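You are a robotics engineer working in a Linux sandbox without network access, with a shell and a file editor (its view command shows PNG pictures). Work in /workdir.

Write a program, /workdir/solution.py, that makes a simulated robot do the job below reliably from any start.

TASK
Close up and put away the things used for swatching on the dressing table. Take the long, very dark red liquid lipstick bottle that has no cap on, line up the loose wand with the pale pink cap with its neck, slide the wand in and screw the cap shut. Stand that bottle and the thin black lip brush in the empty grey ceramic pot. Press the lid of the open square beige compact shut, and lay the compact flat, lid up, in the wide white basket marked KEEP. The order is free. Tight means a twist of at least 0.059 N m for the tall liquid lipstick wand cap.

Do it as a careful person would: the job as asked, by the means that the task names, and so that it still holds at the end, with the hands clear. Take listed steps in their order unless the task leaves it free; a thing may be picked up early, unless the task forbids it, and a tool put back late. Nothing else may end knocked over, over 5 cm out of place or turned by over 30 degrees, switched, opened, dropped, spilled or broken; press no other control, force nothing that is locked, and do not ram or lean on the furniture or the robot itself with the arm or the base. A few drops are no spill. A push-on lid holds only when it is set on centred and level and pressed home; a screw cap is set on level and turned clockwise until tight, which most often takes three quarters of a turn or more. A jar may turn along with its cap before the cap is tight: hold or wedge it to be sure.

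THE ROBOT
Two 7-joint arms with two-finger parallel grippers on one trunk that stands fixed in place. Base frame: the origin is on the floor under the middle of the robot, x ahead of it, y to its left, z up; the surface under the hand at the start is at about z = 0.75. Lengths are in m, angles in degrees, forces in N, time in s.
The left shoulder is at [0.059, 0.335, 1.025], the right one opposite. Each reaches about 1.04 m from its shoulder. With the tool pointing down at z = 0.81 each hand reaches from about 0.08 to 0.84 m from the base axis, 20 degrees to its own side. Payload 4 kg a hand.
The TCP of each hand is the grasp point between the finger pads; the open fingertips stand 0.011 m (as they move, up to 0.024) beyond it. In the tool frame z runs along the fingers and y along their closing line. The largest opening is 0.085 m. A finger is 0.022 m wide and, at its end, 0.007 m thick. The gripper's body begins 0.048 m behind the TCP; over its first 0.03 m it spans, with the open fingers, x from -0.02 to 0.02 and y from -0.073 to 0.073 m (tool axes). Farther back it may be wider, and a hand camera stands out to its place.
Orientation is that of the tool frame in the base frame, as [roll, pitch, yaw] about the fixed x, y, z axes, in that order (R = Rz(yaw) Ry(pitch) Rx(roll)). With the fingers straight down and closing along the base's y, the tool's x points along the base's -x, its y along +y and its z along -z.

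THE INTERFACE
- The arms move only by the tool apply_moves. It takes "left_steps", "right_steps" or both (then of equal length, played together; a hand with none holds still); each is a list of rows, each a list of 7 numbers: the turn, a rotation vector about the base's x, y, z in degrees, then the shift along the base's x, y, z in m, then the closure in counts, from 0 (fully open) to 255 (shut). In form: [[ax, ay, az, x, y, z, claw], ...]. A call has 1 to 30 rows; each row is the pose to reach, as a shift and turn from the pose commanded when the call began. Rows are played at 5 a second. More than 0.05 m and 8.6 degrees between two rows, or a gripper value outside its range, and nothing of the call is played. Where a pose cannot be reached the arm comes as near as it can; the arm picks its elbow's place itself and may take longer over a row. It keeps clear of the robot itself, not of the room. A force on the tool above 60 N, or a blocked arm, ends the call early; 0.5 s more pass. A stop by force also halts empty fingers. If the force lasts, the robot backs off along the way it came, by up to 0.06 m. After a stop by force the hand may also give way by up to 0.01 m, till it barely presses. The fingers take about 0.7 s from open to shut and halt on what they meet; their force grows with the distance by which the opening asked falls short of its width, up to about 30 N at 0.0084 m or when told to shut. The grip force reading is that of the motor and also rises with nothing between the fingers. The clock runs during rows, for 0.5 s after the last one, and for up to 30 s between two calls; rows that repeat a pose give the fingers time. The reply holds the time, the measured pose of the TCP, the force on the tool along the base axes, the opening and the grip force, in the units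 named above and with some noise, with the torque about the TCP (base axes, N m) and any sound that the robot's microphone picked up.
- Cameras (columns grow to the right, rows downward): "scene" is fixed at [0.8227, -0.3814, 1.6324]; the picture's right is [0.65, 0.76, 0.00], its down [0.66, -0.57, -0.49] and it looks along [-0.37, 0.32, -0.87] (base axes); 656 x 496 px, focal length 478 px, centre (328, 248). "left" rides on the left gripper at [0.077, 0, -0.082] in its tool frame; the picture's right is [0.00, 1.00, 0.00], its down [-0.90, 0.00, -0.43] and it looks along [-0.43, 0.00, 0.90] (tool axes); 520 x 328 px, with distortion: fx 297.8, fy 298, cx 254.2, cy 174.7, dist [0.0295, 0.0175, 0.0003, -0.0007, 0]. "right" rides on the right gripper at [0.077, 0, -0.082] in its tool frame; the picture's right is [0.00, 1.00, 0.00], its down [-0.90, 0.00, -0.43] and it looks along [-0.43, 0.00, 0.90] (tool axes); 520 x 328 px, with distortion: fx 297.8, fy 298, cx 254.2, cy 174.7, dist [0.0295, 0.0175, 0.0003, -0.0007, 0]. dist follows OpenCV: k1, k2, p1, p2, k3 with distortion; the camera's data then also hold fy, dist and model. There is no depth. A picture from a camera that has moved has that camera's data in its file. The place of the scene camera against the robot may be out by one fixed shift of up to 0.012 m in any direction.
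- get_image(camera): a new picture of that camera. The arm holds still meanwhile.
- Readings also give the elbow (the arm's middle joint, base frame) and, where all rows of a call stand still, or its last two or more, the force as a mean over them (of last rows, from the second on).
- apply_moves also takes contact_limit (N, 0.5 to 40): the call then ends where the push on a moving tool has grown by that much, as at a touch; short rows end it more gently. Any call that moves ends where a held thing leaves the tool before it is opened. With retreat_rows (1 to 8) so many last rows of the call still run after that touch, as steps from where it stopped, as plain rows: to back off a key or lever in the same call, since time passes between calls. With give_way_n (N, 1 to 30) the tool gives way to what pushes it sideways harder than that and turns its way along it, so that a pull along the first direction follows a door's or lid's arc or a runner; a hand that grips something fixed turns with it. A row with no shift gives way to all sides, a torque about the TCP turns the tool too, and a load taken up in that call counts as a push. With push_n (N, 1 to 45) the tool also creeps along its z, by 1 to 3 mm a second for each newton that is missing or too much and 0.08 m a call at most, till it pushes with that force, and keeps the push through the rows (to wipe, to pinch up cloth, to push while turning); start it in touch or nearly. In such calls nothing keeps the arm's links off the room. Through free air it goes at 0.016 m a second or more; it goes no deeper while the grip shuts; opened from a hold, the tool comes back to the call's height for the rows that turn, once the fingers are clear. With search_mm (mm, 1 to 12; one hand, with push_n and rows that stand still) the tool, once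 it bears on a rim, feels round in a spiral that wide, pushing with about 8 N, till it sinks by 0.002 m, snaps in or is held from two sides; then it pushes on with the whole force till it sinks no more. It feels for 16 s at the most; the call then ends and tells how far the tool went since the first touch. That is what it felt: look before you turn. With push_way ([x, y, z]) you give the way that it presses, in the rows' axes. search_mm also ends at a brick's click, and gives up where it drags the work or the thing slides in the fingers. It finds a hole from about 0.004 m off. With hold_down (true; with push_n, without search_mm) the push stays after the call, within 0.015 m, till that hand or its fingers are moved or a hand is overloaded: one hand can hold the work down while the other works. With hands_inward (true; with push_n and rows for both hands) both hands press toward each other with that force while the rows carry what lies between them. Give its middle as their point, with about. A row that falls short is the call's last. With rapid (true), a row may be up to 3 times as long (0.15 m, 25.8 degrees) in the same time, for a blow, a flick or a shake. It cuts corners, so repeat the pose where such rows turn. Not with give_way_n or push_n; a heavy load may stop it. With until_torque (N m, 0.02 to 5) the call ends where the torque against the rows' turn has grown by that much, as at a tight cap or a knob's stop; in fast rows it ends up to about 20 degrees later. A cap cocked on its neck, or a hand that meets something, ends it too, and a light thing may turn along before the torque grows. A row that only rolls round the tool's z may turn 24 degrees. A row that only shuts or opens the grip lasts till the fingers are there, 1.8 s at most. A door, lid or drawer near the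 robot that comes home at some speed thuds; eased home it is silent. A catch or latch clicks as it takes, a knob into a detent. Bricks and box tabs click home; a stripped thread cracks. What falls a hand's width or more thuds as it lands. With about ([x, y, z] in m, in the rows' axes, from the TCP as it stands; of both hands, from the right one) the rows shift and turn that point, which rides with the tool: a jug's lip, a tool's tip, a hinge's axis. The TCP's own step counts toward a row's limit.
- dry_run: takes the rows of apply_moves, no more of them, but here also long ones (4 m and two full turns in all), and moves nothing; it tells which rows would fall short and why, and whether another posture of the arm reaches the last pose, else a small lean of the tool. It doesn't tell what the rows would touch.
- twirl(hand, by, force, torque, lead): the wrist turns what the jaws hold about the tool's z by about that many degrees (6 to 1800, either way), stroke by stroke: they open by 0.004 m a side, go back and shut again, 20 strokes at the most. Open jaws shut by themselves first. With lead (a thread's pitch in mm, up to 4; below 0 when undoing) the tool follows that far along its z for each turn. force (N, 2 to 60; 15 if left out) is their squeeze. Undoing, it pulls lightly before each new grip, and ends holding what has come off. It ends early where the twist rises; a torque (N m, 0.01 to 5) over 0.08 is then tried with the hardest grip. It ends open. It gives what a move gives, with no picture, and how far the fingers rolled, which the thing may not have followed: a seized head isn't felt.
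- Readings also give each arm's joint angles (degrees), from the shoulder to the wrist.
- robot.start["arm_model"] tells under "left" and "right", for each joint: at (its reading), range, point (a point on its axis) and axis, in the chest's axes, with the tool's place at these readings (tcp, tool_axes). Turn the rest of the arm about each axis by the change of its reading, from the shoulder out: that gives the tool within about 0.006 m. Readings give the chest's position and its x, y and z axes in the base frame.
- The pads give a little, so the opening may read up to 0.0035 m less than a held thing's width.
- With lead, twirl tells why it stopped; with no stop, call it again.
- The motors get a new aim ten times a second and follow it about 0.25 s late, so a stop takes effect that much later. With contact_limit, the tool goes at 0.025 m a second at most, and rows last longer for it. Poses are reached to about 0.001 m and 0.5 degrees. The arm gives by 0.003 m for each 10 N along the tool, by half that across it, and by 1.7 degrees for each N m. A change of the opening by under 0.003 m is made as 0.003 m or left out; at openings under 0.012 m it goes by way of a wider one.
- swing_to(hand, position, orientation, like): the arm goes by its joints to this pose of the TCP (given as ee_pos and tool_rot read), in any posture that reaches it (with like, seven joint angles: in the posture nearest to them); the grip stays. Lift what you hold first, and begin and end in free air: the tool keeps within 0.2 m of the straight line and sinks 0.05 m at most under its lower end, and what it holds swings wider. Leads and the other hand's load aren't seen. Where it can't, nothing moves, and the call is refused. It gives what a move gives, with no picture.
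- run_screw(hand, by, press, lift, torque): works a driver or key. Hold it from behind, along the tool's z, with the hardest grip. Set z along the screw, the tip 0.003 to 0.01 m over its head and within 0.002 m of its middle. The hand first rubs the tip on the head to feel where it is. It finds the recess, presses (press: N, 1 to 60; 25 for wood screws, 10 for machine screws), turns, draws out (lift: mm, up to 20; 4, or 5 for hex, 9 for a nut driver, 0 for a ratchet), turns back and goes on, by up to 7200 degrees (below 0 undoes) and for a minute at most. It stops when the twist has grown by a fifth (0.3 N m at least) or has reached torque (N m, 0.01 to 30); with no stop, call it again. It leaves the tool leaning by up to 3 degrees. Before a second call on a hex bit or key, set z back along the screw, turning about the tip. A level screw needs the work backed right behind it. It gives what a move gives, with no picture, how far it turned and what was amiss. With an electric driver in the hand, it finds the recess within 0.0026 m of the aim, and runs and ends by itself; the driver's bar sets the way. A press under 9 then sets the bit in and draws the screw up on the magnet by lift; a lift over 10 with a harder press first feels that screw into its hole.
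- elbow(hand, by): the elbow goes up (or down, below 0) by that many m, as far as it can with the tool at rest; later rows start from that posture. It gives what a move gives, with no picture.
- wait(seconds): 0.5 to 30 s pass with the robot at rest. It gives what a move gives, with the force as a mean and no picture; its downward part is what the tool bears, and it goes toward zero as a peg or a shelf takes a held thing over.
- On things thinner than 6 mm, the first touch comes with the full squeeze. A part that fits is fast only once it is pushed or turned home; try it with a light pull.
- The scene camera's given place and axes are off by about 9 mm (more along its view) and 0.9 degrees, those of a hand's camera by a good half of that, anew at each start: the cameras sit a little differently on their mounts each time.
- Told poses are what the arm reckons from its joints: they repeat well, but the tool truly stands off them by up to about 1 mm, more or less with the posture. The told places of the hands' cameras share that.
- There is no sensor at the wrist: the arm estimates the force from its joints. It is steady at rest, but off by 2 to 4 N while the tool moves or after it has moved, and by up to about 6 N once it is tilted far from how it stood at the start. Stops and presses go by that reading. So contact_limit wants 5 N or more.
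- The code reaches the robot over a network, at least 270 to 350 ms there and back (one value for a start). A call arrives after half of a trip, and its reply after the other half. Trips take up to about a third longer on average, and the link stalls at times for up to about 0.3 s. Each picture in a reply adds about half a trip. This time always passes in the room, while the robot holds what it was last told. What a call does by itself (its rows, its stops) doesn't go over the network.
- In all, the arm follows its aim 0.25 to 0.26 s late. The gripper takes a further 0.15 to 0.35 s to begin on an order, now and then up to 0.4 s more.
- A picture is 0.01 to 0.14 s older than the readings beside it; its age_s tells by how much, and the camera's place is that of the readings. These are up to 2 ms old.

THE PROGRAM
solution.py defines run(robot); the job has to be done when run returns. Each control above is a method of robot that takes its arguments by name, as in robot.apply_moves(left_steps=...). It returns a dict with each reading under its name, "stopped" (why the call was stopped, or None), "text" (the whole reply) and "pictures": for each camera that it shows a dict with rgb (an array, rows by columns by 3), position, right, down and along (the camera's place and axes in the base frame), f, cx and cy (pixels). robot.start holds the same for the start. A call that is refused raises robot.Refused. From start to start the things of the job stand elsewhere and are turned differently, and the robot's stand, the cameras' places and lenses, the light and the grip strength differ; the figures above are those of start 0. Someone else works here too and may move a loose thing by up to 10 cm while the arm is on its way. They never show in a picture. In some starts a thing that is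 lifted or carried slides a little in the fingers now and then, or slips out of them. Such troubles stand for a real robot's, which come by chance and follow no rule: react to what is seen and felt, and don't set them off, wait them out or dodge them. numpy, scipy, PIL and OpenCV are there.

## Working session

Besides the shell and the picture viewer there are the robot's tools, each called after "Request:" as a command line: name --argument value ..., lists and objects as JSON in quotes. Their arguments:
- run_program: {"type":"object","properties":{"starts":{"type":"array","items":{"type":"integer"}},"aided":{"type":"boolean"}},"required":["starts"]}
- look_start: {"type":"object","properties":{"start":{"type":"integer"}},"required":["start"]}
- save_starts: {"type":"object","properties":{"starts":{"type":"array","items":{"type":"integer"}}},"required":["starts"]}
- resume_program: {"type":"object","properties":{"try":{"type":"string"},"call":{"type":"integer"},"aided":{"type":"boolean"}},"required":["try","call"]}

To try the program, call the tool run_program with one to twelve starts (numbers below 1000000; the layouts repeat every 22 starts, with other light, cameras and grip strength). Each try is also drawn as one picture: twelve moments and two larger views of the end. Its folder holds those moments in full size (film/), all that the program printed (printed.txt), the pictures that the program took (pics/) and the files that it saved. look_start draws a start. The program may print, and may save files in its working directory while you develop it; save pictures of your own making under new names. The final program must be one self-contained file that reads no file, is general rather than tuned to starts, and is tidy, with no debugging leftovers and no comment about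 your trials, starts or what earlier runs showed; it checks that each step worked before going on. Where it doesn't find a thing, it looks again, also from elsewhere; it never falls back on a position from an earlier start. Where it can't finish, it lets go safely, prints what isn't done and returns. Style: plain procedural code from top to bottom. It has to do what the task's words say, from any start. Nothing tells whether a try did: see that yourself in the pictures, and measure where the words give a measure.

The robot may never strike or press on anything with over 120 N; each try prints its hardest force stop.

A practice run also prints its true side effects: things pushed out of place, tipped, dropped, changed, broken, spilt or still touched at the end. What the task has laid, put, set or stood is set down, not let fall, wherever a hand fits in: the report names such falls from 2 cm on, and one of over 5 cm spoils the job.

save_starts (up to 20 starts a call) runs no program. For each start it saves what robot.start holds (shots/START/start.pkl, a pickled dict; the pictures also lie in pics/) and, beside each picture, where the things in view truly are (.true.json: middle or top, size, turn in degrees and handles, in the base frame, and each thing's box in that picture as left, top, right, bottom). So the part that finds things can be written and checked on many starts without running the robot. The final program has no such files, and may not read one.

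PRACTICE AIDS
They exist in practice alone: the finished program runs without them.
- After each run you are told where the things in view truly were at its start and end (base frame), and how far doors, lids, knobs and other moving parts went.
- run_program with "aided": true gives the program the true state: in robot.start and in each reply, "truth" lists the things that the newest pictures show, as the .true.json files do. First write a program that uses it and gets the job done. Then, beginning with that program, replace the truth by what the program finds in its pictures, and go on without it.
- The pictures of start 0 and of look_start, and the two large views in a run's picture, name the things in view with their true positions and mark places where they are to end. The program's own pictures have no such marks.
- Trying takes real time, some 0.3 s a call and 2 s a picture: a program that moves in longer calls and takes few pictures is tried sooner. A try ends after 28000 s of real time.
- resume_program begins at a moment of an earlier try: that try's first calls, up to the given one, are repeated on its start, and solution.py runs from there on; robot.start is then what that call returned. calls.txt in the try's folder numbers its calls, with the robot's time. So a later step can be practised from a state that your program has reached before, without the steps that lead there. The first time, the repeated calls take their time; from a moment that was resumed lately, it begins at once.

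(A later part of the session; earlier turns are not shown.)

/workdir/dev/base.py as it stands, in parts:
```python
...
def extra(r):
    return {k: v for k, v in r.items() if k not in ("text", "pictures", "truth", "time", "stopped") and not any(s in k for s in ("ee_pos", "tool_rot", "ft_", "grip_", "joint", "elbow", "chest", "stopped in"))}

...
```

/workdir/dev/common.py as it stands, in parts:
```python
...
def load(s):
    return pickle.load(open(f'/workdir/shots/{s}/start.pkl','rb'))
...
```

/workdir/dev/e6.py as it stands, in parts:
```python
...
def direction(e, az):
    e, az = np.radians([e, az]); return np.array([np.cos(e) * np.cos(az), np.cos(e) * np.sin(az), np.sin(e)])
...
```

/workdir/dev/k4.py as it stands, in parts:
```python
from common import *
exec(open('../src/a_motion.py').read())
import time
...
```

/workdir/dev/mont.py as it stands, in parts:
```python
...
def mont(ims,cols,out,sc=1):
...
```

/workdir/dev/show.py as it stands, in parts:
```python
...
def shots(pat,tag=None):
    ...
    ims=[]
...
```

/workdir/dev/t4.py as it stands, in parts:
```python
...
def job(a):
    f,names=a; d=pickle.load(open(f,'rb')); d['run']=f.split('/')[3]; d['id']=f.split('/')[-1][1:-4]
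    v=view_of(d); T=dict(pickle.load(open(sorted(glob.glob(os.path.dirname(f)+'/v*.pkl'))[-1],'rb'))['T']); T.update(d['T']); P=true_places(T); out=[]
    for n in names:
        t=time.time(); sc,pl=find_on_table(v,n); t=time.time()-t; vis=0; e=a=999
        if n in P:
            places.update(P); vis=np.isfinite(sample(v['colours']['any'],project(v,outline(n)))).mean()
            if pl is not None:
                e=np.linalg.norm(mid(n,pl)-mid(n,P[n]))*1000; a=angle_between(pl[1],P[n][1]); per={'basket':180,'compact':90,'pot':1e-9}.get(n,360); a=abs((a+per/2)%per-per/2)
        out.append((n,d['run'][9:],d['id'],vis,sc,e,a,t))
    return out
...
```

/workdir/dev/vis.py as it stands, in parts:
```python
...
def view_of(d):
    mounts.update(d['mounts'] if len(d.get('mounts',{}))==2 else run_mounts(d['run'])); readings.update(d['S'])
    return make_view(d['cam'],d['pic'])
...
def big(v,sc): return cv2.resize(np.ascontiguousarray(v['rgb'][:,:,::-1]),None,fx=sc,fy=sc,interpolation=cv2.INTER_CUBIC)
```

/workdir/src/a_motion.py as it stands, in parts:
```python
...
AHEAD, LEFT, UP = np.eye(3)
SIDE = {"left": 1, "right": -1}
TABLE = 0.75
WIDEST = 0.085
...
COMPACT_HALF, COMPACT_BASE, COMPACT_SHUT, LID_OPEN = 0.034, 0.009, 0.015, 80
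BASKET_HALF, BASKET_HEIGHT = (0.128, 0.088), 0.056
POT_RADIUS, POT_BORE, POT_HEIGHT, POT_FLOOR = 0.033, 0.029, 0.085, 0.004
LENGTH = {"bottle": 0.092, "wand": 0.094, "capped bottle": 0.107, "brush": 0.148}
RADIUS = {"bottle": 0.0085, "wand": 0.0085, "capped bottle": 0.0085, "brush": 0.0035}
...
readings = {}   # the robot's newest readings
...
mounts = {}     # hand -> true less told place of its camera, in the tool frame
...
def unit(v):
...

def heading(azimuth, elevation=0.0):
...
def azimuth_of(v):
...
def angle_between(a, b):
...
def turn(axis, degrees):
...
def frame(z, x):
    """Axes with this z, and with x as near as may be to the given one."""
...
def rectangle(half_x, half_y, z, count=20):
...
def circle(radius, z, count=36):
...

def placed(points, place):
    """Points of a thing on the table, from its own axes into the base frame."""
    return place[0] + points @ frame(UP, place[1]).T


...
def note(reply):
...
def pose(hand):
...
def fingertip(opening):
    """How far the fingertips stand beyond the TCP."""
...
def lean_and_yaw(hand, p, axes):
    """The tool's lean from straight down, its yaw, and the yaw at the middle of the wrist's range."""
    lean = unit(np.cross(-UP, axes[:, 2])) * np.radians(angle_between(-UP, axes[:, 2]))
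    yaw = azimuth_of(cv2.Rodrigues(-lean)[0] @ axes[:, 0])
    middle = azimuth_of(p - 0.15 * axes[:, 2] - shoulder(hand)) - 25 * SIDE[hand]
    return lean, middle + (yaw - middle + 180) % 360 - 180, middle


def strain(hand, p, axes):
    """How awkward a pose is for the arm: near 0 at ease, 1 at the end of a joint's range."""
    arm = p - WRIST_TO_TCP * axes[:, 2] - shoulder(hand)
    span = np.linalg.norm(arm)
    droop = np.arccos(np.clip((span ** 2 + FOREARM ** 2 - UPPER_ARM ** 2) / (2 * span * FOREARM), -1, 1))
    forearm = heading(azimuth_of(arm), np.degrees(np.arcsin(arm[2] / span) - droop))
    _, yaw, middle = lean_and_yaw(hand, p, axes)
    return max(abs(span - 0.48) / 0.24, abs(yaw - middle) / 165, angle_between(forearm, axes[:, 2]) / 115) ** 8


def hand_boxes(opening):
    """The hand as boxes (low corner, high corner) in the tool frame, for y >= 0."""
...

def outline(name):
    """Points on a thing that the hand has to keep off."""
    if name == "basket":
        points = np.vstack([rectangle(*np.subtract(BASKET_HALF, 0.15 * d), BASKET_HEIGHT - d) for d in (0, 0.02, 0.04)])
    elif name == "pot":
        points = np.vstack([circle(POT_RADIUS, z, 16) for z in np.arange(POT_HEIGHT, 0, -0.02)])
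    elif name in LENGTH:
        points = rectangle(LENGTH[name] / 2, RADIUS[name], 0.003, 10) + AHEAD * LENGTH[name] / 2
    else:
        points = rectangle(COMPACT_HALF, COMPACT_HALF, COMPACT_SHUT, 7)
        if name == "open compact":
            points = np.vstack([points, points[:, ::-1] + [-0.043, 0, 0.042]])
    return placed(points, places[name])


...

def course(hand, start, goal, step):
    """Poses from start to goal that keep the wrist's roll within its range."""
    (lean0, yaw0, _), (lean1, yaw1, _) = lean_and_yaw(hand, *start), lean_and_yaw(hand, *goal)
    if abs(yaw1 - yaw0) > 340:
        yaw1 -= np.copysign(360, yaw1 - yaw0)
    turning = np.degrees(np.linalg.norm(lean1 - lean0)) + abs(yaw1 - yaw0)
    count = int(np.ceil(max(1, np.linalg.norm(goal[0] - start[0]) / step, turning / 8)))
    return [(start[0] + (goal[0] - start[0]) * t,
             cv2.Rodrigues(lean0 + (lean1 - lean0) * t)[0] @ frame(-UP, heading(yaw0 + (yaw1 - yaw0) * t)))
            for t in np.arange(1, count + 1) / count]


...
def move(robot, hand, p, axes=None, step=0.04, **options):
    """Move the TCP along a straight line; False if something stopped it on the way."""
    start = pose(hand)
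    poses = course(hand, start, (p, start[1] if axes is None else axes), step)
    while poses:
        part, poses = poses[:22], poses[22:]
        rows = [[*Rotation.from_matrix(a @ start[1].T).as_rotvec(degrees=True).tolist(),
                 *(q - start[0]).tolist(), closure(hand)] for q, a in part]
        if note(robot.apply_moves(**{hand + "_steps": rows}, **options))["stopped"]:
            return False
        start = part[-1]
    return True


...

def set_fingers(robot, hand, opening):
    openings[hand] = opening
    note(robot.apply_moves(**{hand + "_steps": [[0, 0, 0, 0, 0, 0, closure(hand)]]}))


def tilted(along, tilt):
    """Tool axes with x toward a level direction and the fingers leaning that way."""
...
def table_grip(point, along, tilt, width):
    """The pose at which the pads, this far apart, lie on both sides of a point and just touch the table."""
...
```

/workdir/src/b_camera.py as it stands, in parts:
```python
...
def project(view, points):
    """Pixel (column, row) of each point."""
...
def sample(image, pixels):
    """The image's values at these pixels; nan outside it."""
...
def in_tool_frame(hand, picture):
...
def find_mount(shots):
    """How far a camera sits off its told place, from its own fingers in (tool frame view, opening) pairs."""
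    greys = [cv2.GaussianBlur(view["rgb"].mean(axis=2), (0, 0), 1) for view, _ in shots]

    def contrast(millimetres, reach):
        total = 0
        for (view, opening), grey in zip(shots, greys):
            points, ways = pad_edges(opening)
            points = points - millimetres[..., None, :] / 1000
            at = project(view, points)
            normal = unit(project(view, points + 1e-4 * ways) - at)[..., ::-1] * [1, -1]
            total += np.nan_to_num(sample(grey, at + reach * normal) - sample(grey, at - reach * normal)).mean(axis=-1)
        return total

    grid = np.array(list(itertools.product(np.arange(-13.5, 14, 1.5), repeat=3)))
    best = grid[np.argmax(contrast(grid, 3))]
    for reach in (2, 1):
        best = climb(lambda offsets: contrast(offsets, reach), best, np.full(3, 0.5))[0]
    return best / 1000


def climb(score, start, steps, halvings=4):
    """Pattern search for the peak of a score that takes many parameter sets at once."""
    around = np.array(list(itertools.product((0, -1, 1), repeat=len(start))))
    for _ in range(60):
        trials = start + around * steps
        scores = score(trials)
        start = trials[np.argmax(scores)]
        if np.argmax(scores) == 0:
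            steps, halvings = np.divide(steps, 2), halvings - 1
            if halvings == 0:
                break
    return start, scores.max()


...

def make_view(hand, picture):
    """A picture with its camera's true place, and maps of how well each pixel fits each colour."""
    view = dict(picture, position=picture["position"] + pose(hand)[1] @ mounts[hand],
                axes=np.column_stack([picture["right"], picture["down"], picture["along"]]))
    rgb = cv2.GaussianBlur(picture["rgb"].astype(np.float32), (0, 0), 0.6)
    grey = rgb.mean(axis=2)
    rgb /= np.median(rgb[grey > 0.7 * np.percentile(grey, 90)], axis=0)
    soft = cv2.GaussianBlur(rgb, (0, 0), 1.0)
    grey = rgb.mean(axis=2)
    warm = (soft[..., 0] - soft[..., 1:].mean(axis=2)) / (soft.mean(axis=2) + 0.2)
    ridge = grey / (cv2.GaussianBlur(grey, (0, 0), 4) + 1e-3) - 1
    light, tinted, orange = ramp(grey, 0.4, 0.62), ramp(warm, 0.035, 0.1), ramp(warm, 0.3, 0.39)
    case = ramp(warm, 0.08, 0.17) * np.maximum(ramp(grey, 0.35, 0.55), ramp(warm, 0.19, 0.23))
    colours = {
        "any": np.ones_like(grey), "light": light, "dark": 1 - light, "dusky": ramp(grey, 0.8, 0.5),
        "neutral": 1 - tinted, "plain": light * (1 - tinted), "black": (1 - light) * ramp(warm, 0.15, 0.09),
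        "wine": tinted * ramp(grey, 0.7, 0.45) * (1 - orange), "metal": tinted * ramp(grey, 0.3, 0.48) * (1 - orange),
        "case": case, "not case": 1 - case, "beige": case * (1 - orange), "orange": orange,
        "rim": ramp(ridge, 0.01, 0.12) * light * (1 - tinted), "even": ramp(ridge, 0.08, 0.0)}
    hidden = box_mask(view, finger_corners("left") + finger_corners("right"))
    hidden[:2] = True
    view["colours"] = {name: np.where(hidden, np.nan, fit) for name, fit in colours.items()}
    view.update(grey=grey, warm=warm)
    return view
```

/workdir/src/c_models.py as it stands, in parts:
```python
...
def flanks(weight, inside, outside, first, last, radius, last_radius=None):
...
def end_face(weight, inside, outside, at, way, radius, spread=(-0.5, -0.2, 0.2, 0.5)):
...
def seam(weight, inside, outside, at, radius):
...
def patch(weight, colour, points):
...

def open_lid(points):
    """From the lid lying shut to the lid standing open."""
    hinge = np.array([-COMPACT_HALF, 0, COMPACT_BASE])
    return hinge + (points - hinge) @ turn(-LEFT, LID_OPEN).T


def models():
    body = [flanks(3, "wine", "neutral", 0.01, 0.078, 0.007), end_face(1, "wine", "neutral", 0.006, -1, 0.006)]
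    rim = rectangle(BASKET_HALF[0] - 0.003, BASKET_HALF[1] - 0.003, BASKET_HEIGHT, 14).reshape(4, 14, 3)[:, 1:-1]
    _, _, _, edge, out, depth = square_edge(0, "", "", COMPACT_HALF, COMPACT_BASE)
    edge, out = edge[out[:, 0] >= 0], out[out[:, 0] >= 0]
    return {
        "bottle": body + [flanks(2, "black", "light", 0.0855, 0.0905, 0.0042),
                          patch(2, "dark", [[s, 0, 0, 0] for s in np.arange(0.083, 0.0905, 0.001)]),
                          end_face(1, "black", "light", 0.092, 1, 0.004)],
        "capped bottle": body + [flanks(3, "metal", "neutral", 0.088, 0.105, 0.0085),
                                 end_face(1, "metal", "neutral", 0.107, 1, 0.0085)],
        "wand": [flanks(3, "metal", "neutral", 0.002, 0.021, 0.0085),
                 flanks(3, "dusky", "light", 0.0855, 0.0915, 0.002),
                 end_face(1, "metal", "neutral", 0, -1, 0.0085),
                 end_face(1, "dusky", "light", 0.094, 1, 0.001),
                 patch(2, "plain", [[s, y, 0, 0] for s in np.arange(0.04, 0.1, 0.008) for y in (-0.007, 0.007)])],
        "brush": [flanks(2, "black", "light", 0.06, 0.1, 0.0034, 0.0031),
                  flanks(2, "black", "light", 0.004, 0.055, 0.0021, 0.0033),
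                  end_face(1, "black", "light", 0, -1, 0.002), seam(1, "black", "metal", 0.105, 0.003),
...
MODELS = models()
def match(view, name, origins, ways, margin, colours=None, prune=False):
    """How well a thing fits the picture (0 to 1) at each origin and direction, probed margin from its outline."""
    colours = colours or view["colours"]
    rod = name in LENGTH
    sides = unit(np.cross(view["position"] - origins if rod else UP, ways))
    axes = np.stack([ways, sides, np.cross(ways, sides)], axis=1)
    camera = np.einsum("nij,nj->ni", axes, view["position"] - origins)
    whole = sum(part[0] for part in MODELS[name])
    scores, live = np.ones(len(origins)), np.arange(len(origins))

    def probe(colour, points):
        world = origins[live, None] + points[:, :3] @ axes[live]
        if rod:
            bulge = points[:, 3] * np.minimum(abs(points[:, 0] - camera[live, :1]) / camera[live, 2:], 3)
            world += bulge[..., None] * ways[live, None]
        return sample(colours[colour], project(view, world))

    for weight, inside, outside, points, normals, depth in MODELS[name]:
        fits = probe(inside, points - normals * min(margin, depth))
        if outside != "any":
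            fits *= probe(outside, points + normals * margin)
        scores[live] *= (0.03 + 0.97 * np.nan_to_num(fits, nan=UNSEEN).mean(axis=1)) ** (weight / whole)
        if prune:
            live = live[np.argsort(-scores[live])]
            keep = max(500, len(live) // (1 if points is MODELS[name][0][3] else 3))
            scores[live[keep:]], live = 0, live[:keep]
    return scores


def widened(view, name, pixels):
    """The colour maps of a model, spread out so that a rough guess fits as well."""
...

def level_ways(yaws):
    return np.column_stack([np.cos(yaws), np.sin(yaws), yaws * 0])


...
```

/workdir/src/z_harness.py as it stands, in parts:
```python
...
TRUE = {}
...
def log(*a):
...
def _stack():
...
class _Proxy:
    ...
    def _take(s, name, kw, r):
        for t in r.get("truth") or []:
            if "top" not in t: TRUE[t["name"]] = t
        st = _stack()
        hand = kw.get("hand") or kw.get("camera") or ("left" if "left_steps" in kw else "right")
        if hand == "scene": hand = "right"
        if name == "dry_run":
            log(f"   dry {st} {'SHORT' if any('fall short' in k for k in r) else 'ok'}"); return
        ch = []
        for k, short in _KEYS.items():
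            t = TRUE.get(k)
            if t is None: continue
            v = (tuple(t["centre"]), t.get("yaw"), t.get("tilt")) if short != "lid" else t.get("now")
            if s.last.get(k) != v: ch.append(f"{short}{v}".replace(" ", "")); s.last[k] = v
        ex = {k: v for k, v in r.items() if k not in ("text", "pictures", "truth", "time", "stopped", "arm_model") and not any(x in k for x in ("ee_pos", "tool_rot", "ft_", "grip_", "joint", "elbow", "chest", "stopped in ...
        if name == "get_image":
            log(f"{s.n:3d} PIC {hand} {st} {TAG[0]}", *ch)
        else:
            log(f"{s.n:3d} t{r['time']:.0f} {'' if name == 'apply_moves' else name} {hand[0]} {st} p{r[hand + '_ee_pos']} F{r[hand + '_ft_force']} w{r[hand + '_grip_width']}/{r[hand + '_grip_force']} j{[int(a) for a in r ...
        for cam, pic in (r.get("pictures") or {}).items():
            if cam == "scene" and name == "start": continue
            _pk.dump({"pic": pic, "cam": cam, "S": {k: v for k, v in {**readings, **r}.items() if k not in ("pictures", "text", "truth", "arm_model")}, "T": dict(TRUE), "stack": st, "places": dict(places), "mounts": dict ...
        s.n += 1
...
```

```bash
cd /workdir/dev; python3 t4.py '011*' 'compact,open compact,brush,wand,bottle,pot' | grep -v missed:.\\[\\]; cat > t5.py <<'EOF'
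from vis import *
def old(run,n,start):
    d=pickle.load(open(f'../runs/{run}/{n}.pkl','rb')); s=load(start); readings.update(s)
    for h in SIDE: mounts[h]=find_mount([(in_tool_frame(h,s['pictures'][h]),s[h+'_grip_width'])])
    readings.update(d['S']); return make_view(d['cam'],d['pic']),d
if __name__=='__main__':
    ims=[]
    cm=lambda a: cv2.applyColorMap((np.clip(a,0,1)*255).astype('u1'),cv2.COLORMAP_JET)
    for n in ('L12','R12','Lend','Rend'):
        v,d=old('006_start22',n,22); im=big(v,1); e=cv2.morphologyEx(np.isnan(v['colours']['any']).astype('u1'),cv2.MORPH_GRADIENT,np.ones((2,2)))>0; im[e]=(0,255,0)
        ims+=[im,cm(v['grey']/1.6),cm(v['warm']/0.3)]
    mont(ims,3,'m.png')
EOF
python3 t5.py
```

```text
== compact: good 3 full 3 time 0.11/0.32 score [0.96 0.97 1.   1.  ] err [1.8 2.3] ang [0.1 0.2] lowest [('0', '047l'), ('0', '033l'), ('0', '030l')]
   missed: ['0/038l v1.0 s0.53 e18 a4', '0/042l v1.0 s0.67 e37 a0']
   false: ['0/042l v1.0 s0.67 e37 a0', '0/003l v0.0 s0.65 e999 a999', '0/068r v0.0 s0.64 e422 a9', '0/074r v0.0 s0.63 e409 a35', '0/014l v0.0 s0.63 e999 a999']
== open compact: good 4 full 3 time 0.14/0.29 score [0.79 0.82 0.91 0.98] err [1.4 2. ] ang [1.  2.4] lowest [('0', '017l'), ('0', '005l'), ('0', '014l')]
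   missed: ['0/000l v1.0 s0.88 e4 a90', '0/000r v1.0 s0.90 e3 a90', '0/011r v1.0 s0.88 e3 a89']
   false: ['0/000r v1.0 s0.90 e3 a90', '0/011r v1.0 s0.88 e3 a89', '0/000l v1.0 s0.88 e4 a90', '0/085r v0.0 s0.55 e999 a999', '0/064r v0.0 s0.55 e999 a999']
== brush: good 3 full 3 time 0.20/0.41 score [0.87 0.88 0.9  0.96] err [0.8 1. ] ang [0.2 0.2] lowest [('0', '064r'), ('0', '068r'), ('0', '011r')]
   missed: ['0/106r v1.0 s0.57 e100 a155']
   false: ['0/085r v0.7 s0.82 e1 a180', '0/009r v0.3 s0.76 e554 a90', '0/091r v0.5 s0.73 e13 a180', '0/074r v0.8 s0.68 e73 a91', '0/080r v0.6 s0.66 e2 a180']
== wand: good 4 full 4 time 0.24/0.67 score [0.98 0.98 0.99 0.99] err [1.5 2.6] ang [0.2 0.4] lowest [('0', '057r'), ('0', '051l'), ('0', '000l')]
   false: ['0/095r v0.0 s0.73 e774 a74', '0/011r v0.0 s0.71 e475 a5', '0/064r v0.0 s0.70 e502 a28', '0/009r v0.0 s0.70 e664 a168', '0/017l v0.0 s0.68 e277 a0']
== bottle: good 4 full 3 time 0.20/0.56 score [0.93 0.95 0.99 1.  ] err [1.9 3.3] ang [0.8 1.4] lowest [('0', '051l'), ('0', '011r'), ('0', '005l')]
   missed: ['0/000l v1.0 s0.96 e1 a179', '0/017l v1.0 s0.48 e2 a180']
   false: ['0/000l v1.0 s0.96 e1 a179', '0/003l v0.5 s0.80 e6 a179', '0/074r v0.0 s0.72 e412 a178', '0/014l v0.4 s0.72 e3 a174', '0/030l v0.4 s0.67 e2 a175']
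== pot: good 7 full 4 time 0.06/0.14 score [0.53 0.64 0.91 0.94] err [2.4 8.5] ang [0. 0.] lowest [('0', '100r'), ('0', '009r'), ('0', '106r')]
   false: ['0/011r v0.0 s0.60 e427 a0', '0/000l v0.0 s0.59 e401 a0', '0/064r v0.0 s0.59 e350 a0', '0/030l v0.0 s0.58 e385 a0', '0/014l v0.0 s0.58 e386 a0']
```

View /workdir/dev/m.png

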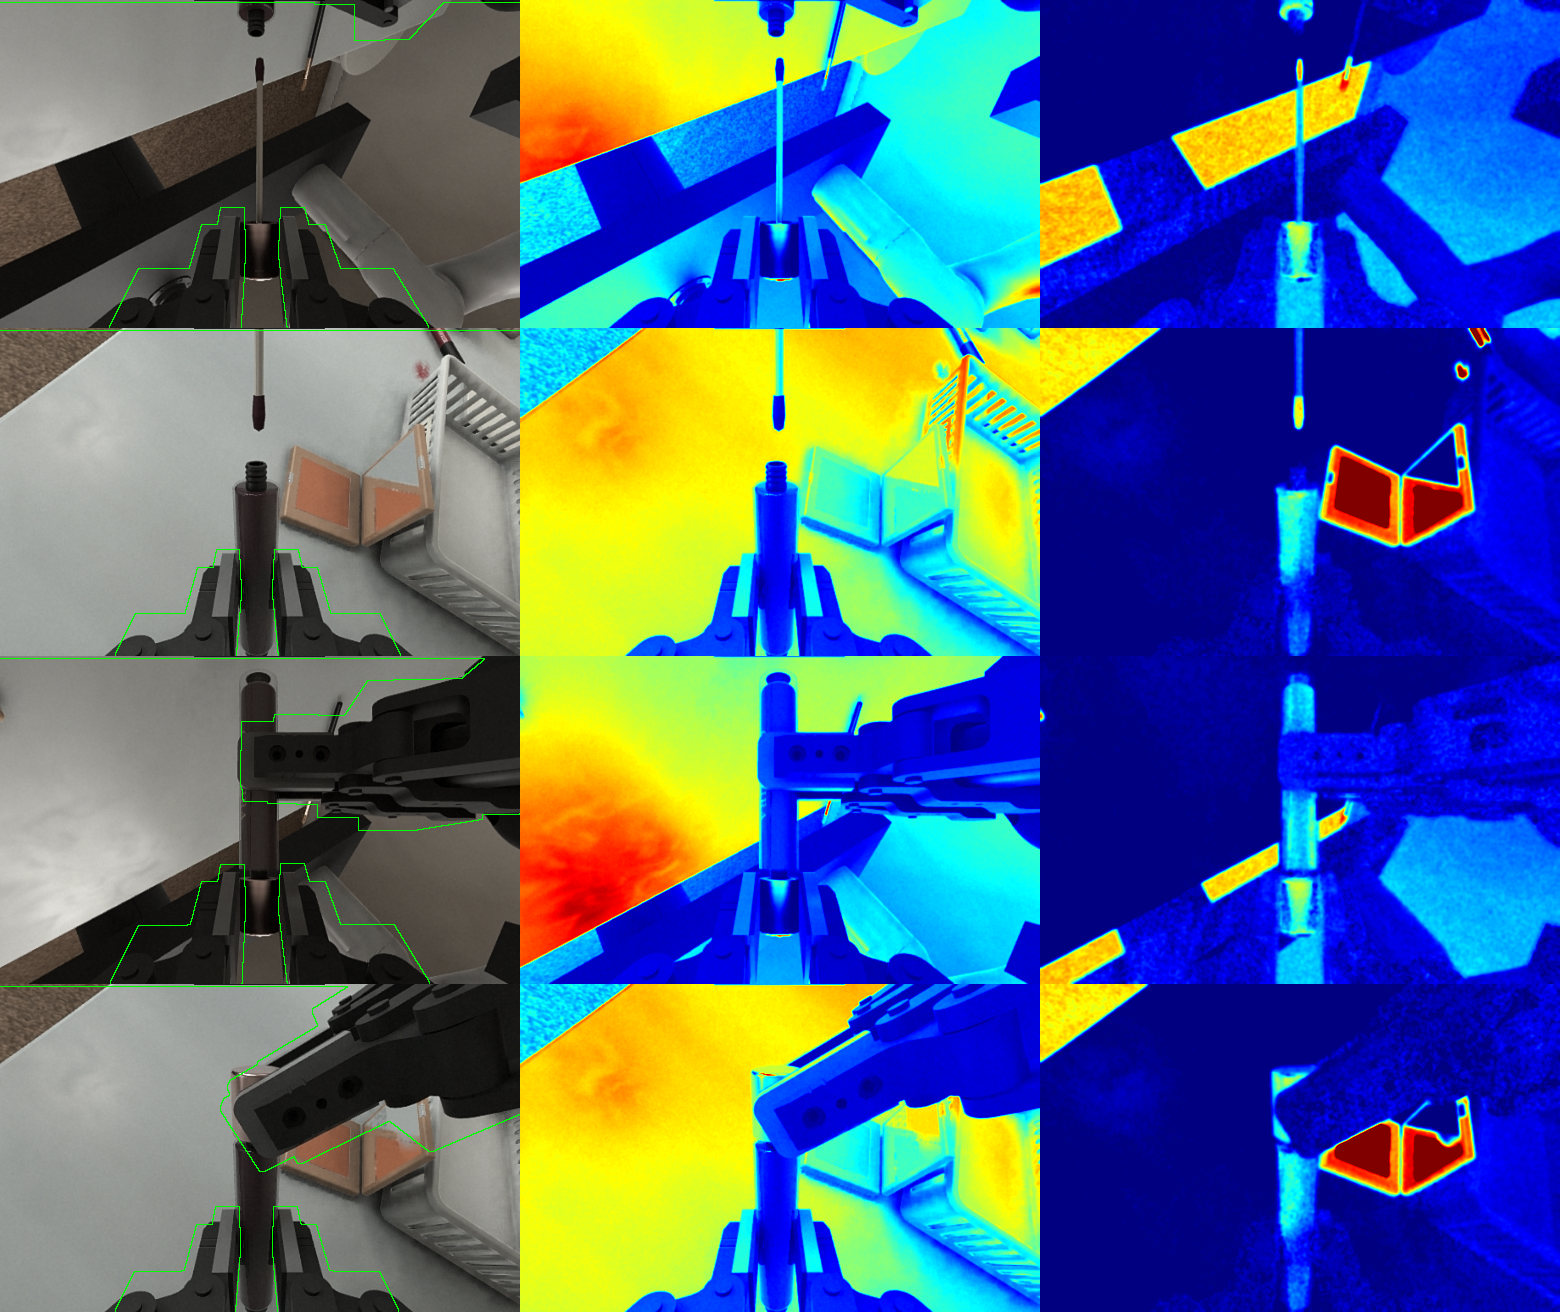

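```bash
cd /workdir/dev
grep -o "d 0.[0-9]*\|d -0.[0-9]*" ../runs/009_start22/printed.txt | tr '\n' ' '; ls ../runs/007_start22/*.pkl ../runs/008_start22/*t.pkl; cat > t6.py <<'EOF'
from t5 import *
ims=[]
cm=lambda a: cv2.applyColorMap((np.clip(a,0,1)*255).astype('u1'),cv2.COLORMAP_JET)
for run,n in (('008_start22','Lt'),('008_start22','Rt'),('009_start22','Rz')):
    v,d=old(run,n,22); im=big(v,1)
    ims+=[im,cm(v['grey']/1.6),cm(v['warm']/0.3)]
mont(ims,3,'m.png')
EOF
python3 t6.py
```

```text
d 0.0153 d 0.0149 d 0.0139 d 0.013 d 0.013 d 0.013 d 0.013 d 0.013 d 0.013 d 0.013 d 0.013 d 0.013 ../runs/007_start22/L1.pkl
../runs/007_start22/L2.pkl
../runs/007_start22/R0.pkl
../runs/007_start22/R1.pkl
../runs/007_start22/R2.pkl
../runs/007_start22/T0.pkl
../runs/007_start22/T1.pkl
../runs/007_start22/T2.pkl
../runs/007_start22/T3.pkl
../runs/007_start22/T4.pkl
../runs/008_start22/Lt.pkl
../runs/008_start22/Rt.pkl
```

View /workdir/dev/m.png

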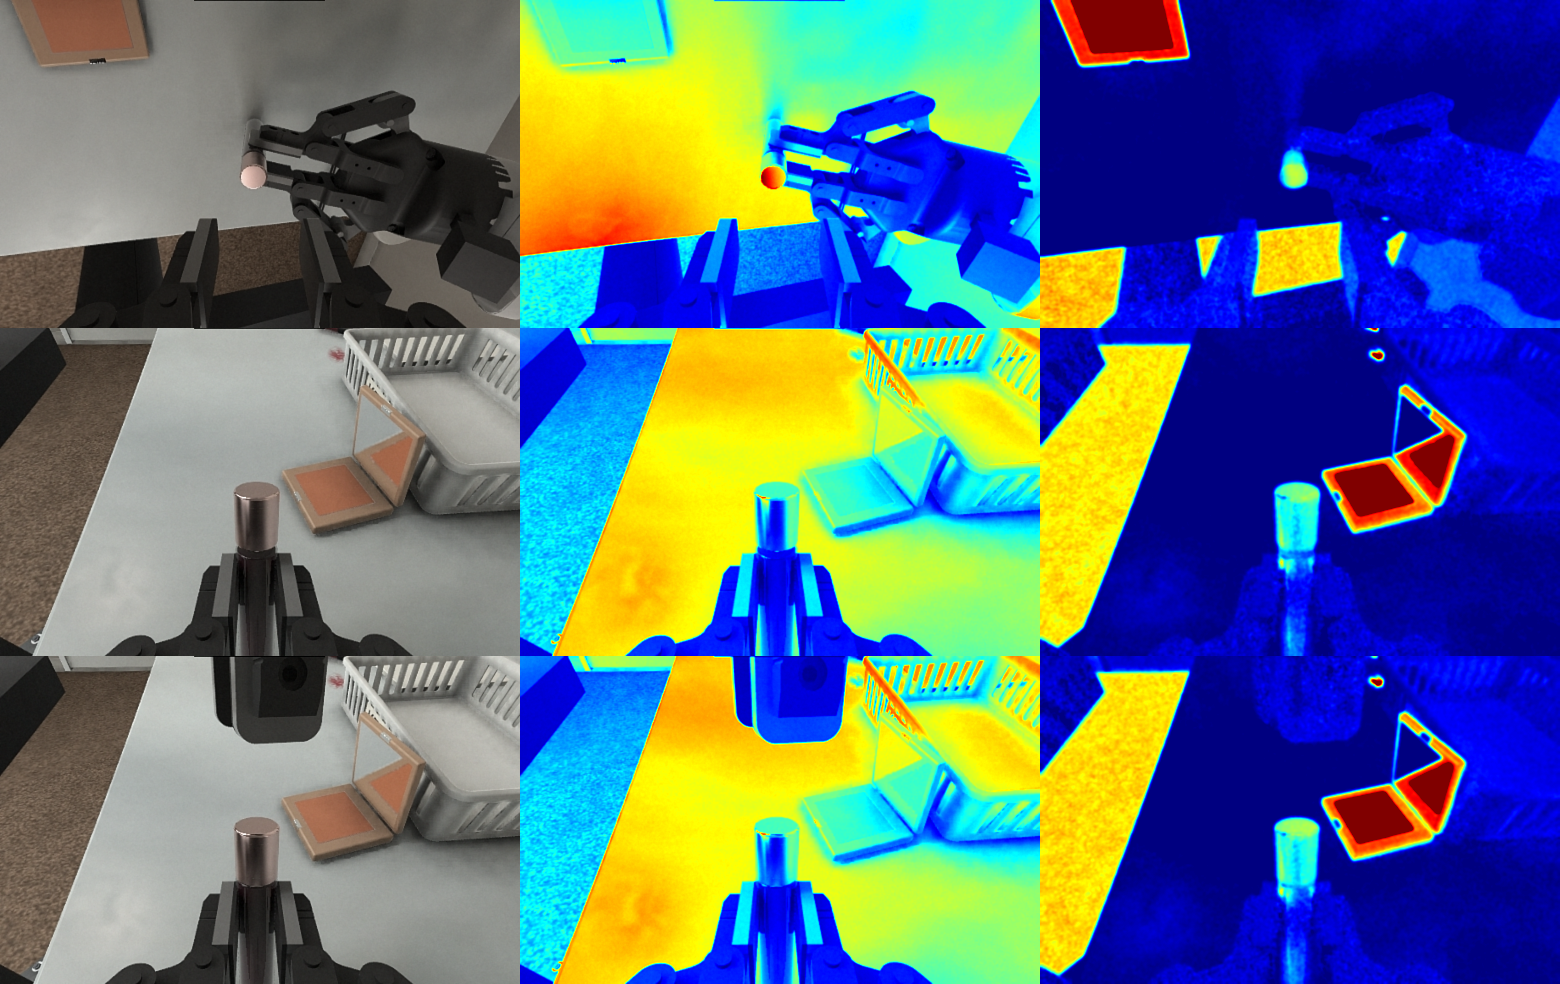

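```bash
cd /workdir/src; python3 - <<'EOF'
import re
def sub(path, a, b, new):
    s=open(path).read(); i=s.index(a); j=s.index(b,i) if b else len(s); open(path,'w').write(s[:i]+new+s[j:])
sub('a_motion.py','LENGTH = {','\n\n# ---','''LENGTH = {"bottle": 0.092, "wand": 0.094, "capped bottle": 0.106, "brush": 0.148}
RADIUS = {"bottle": 0.0085, "wand": 0.0085, "capped bottle": 0.0085, "brush": 0.0035}
WAND_DEPTH = 0.077      # of the wand's tip in the bottle when the cap sits on the thread
THREAD_PITCH = 2.0      # mm
SNUG, TIGHT = 0.075, 0.12   # N m

# How a rod is taken: the distance from its first end, which way the tool's x runs along it, the fingers' lean.
BODY_GRIP, CAP_GRIP, WAND_GRIP = (0.045, 1, 0), (0.012, 1, 0), (0.010, 1, 40)
CARRY_GRIPS = {"bottle": BODY_GRIP, "capped bottle": BODY_GRIP, "wand": CAP_GRIP, "brush": (0.078, 1, 0)}
POT_GRIPS = {"capped bottle": (0.098, -1, 40), "brush": (0.104, -1, 40)}

HOVER = 0.06    # height of the last look before the fingers go down
TOUCH = 5       # N
UNSEEN, LIKELY, SURE = 0.5, 0.72, 0.86      # fits of a model to a picture

readings = {}   # the robot's newest readings
openings = {}   # hand -> the opening that its fingers are told to keep
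mounts = {}     # hand -> true less told place of its camera, in the tool frame
places = {}     # thing on the table -> (point, direction) as last seen
holds = {}      # hand -> (thing, its point, its direction) in the tool frame
facts = {}      # the table's front edge, and how far the job has come
''')
sub('a_motion.py','def outline(name):','def course','''def outline(name, place):
    """Points on a thing that the hand has to keep off."""
    if name == "basket":
        points = np.vstack([rectangle(*np.subtract(BASKET_HALF, 0.15 * d), BASKET_HEIGHT - d) for d in (0, 0.02, 0.04)])
    elif name == "pot":
        points = np.vstack([circle(POT_RADIUS, z, 16) for z in np.arange(POT_HEIGHT, 0, -0.02)])
    elif name in LENGTH:
        points = rectangle(LENGTH[name] / 2, RADIUS[name], 0.003, 10) + AHEAD * LENGTH[name] / 2
    else:
        points = rectangle(COMPACT_HALF, COMPACT_HALF, COMPACT_SHUT, 7)
        if name == "open compact":
            points = np.vstack([points, open_lid(points)])
    return placed(points, place)


def obstacles(but=None):
    return np.vstack([[9 * AHEAD]] + [outline(name, place) for name, place in places.items() if name != but])


def crowding(p, axes, opening, points):
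    """How near the hand comes to these points: 0 from 15 mm off, 1 at a touch, more inside."""
    local = (points - p) @ axes
    local[:, 1] = abs(local[:, 1])
    boxes = hand_boxes(opening)
    beyond = np.maximum(boxes[:, None, 0] - local, local - boxes[:, None, 1])
    gap = (np.linalg.norm(np.maximum(beyond, 0), axis=2) + np.minimum(beyond.max(axis=2), 0)).min()
    return max(0.0, 1 - gap / 0.015) ** 2


def effort(hand, p, axes, opening, points):
    """The cost of coming down to a pose: under 1 it is within reach and clear of the points."""
    return max(strain(hand, p, axes), strain(hand, p + 0.1 * UP, axes)) + crowding(p, axes, opening, points)


def headroom(start, goal, points):
    """The height over the table at which a carried thing clears these points on its way."""
    way = np.linspace(start[:2], goal[:2], 12)
    near = np.linalg.norm(points[:, None, :2] - way, axis=2).min(axis=1) < 0.08
    return np.max(points[near, 2] - TABLE, initial=0.0) + 0.018


''')
sub('a_motion.py','def placed','def placed','''def open_lid(points):
    """From the compact's lid lying shut to the lid standing open."""
    hinge = np.array([-COMPACT_HALF, 0, COMPACT_BASE])
    return hinge + (points - hinge) @ turn(-LEFT, LID_OPEN).T


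def middle(name, place):
    return place[0] + place[1] * LENGTH.get(name, 0) / 2


''')
sub('a_motion.py','        if note(robot.apply_moves','def set_fingers','''        reply = note(robot.apply_moves(**{hand + "_steps": rows}, **options))
        if reply["stopped"] or np.linalg.norm(pose(hand)[0] - part[-1][0]) > 0.01:
            return False
        start = part[-1]
    return True


def shift(robot, hand, by, **options):
    return move(robot, hand, pose(hand)[0] + by, **options)


def rise(robot, hand, level):
    return pose(hand)[0][2] > level - 0.003 or shift(robot, hand, UP * (level - pose(hand)[0][2]), step=0.025)


def travel(robot, hand, p, axes, level=TABLE + 0.13):
    """Go to a pose by way of a level above the things on the table."""
    over = np.array([p[0], p[1], max(p[2], level)])
    return rise(robot, hand, level) and move(robot, hand, over, axes) and (p[2] >= level or move(robot, hand, p, axes))


def feel(robot, hand, p, axes, way=-UP):
    """Go this way to where a touch is due, slowly at the last; how far short of there the hand stopped."""
    for ahead, step in ((-0.009, 0.005), (0.008, 0.002)):
        for _ in range(2):
            arrived = move(robot, hand, p + ahead * way, axes, step, contact_limit=TOUCH)
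            short = (p - pose(hand)[0]) @ way
            if short < 0.003 or not all(map(still_held, holds)):
                return short
            if arrived:
                break
        else:
            break
    return short


def still_held(hand):
    width = 2 * RADIUS.get(holds[hand][0], COMPACT_HALF)
    return width - 0.004 < readings[hand + "_grip_width"] < width + 0.003


''')
s=open('a_motion.py').read()
s=s.replace("middle = azimuth_of(p - 0.15","neutral = azimuth_of(p - 0.15").replace("return lean, middle + (yaw - middle + 180) % 360 - 180, middle","return lean, neutral + (yaw - neutral + 180) % 360 - 180, neutral").replace("_, yaw, middle = lean","_, yaw, neutral = lean").replace("abs(yaw - middle) / 165","abs(yaw - neutral) / 165")
s+='''

def rest_pose(hand):
    return np.array([0.42, 0.38 * SIDE[hand], TABLE + 0.25]), tilted(AHEAD, 0)


def unwind(robot, hand):
    """Swing to the rest pose, with the elbow up and the wrist in the middle of its range."""
    p, axes = rest_pose(hand)
    note(robot.swing_to(hand=hand, position=p.tolist(), like=[5, 10, 0, 104, 0, 65, 5],
                        orientation=Rotation.from_matrix(axes).as_euler("xyz", degrees=True).tolist()))


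def park(robot, hand):
    if hand not in holds and np.linalg.norm(pose(hand)[0] - rest_pose(hand)[0]) > 0.02:
        arrived = travel(robot, hand, *rest_pose(hand))
        if pose(hand)[0][2] > TABLE + 0.12 and (not arrived or abs(readings[hand + "_joint angles"][2]) > 35):
            unwind(robot, hand)


def make_room(robot, hand):
    park(robot, "left" if hand == "right" else "right")
'''
open('a_motion.py','w').write(s)

sub('b_camera.py','    grey = rgb.mean(axis=2)\n    rgb /=','    soft =','''    rgb /= table_colour(view, rgb)
''')
sub('b_camera.py','def make_view','def make_view','''def table_grid(first_x, last_x, half_y, z, step):
    return np.array(np.meshgrid(np.arange(first_x, last_x, step), np.arange(-half_y, half_y, step), z)).T[0]


def table_colour(view, rgb):
    pixels = project(view, table_grid(facts["edge"], 0.7, 0.42, TABLE, 0.008)).reshape(-1, 2).astype(int)
    pixels = pixels[((pixels >= 0) & (pixels < rgb.shape[1::-1])).all(axis=1)]
    colours = rgb[pixels[:, 1], pixels[:, 0]] if len(pixels) > 50 else rgb.reshape(-1, 3)
    grey = colours.mean(axis=1)
    return np.median(colours[grey >= 0.7 * np.percentile(grey, 90)], axis=0) + 1e-3


''')
sub('c_models.py','def open_lid','def models','')
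s=open('c_models.py').read()
s=s.replace('rod = name in LENGTH','rod = MODELS[name][0][3].shape[1] == 4')
s=s.replace('''body + [flanks(3, "metal", "neutral", 0.088, 0.105, 0.0085),
                                 end_face(1, "metal", "neutral", 0.107, 1, 0.0085)],''','''body + cap,
        "held capped bottle": cap,
        "held bottle": neck + [flanks(2, "dark", "light", 0.062, 0.08, 0.0078)],
        "held wand": [flanks(3, "dark", "light", 0.085, 0.091, 0.002), end_face(1, "dark", "light", 0.094, 1, 0.001),
                      flanks(1, "cream", "not cream", 0.04, 0.08, 0.0015)],
        "foot of capped bottle": [flanks(2, "dark", "light", 0.009, 0.06, 0.0078),
                                  end_face(2, "dark", "light", 0.005, -1, 0.006)],
        "foot of brush": [flanks(2, "dark", "light", 0.004, 0.055, 0.0021, 0.0033),
                          end_face(2, "dark", "light", 0, -1, 0.002)],
        "top of capped bottle": cap,
        "top of brush": [flanks(1, "metal", "neutral", 0.108, 0.128, 0.003), seam(1, "black", "metal", 0.105, 0.003),
                         patch(1, "black", [[s, 0, 0, 0] for s in np.arange(0.06, 0.1, 0.005)])],''')
s=s.replace('''body + [flanks(2, "black", "light", 0.0855, 0.0905, 0.0042),
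                          patch(2, "dark", [[s, 0, 0, 0] for s in np.arange(0.083, 0.0905, 0.001)]),
                          end_face(1, "black", "light", 0.092, 1, 0.004)],''','''body + neck + [patch(2, "dark", [[s, 0, 0, 0] for s in np.arange(0.083, 0.0905, 0.001)])],''')
s=s.replace('''    rim = rectangle(''','''    neck = [flanks(2, "black", "light", 0.0865, 0.091, 0.0042), end_face(1, "black", "light", 0.092, 1, 0.004)]
    cap = [flanks(3, "metal", "neutral", 0.087, 0.104, 0.0085), end_face(1, "metal", "neutral", 0.106, 1, 0.0085)]
    rim = rectangle(''')
open('c_models.py','w').write(s)
sub('c_models.py','def level_ways',None,'''def table_poses(name, trials):
    """Origins and directions for rows of (x, y, yaw), where x and y place the middle of the model's first part."""
    anchor = MODELS[name][0][3].mean(axis=0)
    ways = np.column_stack([np.cos(trials[:, 2]), np.sin(trials[:, 2]), np.zeros(len(trials))])
    points = np.column_stack([trials[:, :2], np.full(len(trials), TABLE + RADIUS.get(name, 0))])
    return points - anchor[0] * ways - anchor[1] * np.cross(UP, ways), ways


def fit_near(view, name, place):
    """The best fit of a thing on the table close to this place: (score, place)."""
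    pixel = (view["position"][2] - TABLE) / view["f"]
    spread = widened(view, name, int(0.0015 / pixel) + 1)
    best = np.r_[placed(MODELS[name][0][3].mean(axis=0)[:3], place)[:2], np.radians(azimuth_of(place[1]))]
    best = climb(lambda t: match(view, name, *table_poses(name, t), 0.003, spread), best, [0.003, 0.003, 0.05], 2)
    best = climb(lambda t: match(view, name, *table_poses(name, t), 1.5 * pixel), best, [0.001, 0.001, 0.015], 3)
    origins, ways = table_poses(name, best[None])
    return match(view, name, origins, ways, 0.003)[0], (origins[0], ways[0])


def find_on_table(view, name):
    """The best fit of a thing anywhere on the table: (score, place)."""
    pixel = (view["position"][2] - TABLE) / view["f"]
    _, colour, _, points, _, _ = MODELS[name][0]
    spots = table_grid(facts["edge"] - 0.02, facts["edge"] + 0.46, 0.5,
                       TABLE + RADIUS.get(name, 0) + points[0, 2], 0.005).reshape(-1, 3)
    spots = spots[sample(widened(view, name, int(0.0015 / pixel) + 1)[colour], project(view, spots)) > 0.5]
    if not len(spots):
        return 0.0, None
    yaws = np.radians([0.0] if name == "pot" else np.arange(0, 360, 6))
    trials = np.column_stack([np.repeat(spots[:, :2], len(yaws), axis=0), np.tile(yaws, len(spots))])
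    origins, ways = table_poses(name, trials)
    scores = match(view, name, origins, ways, 0.004, widened(view, name, int(0.005 / pixel) + 1), prune=True)
    fits = []
    for _ in range(8):
        best = np.argmax(scores)
        scores[(np.hypot(*(trials - trials[best])[:, :2].T) < 0.02) & (ways @ ways[best] > 0.9)] = 0
        fits.append(fit_near(view, name, (origins[best], ways[best])))
    return max(fits, key=lambda fit: fit[0])


def find_in_pot(view, name):
    """How well a rod that stands or leans in the pot fits the picture."""
    room = POT_BORE - RADIUS[name]
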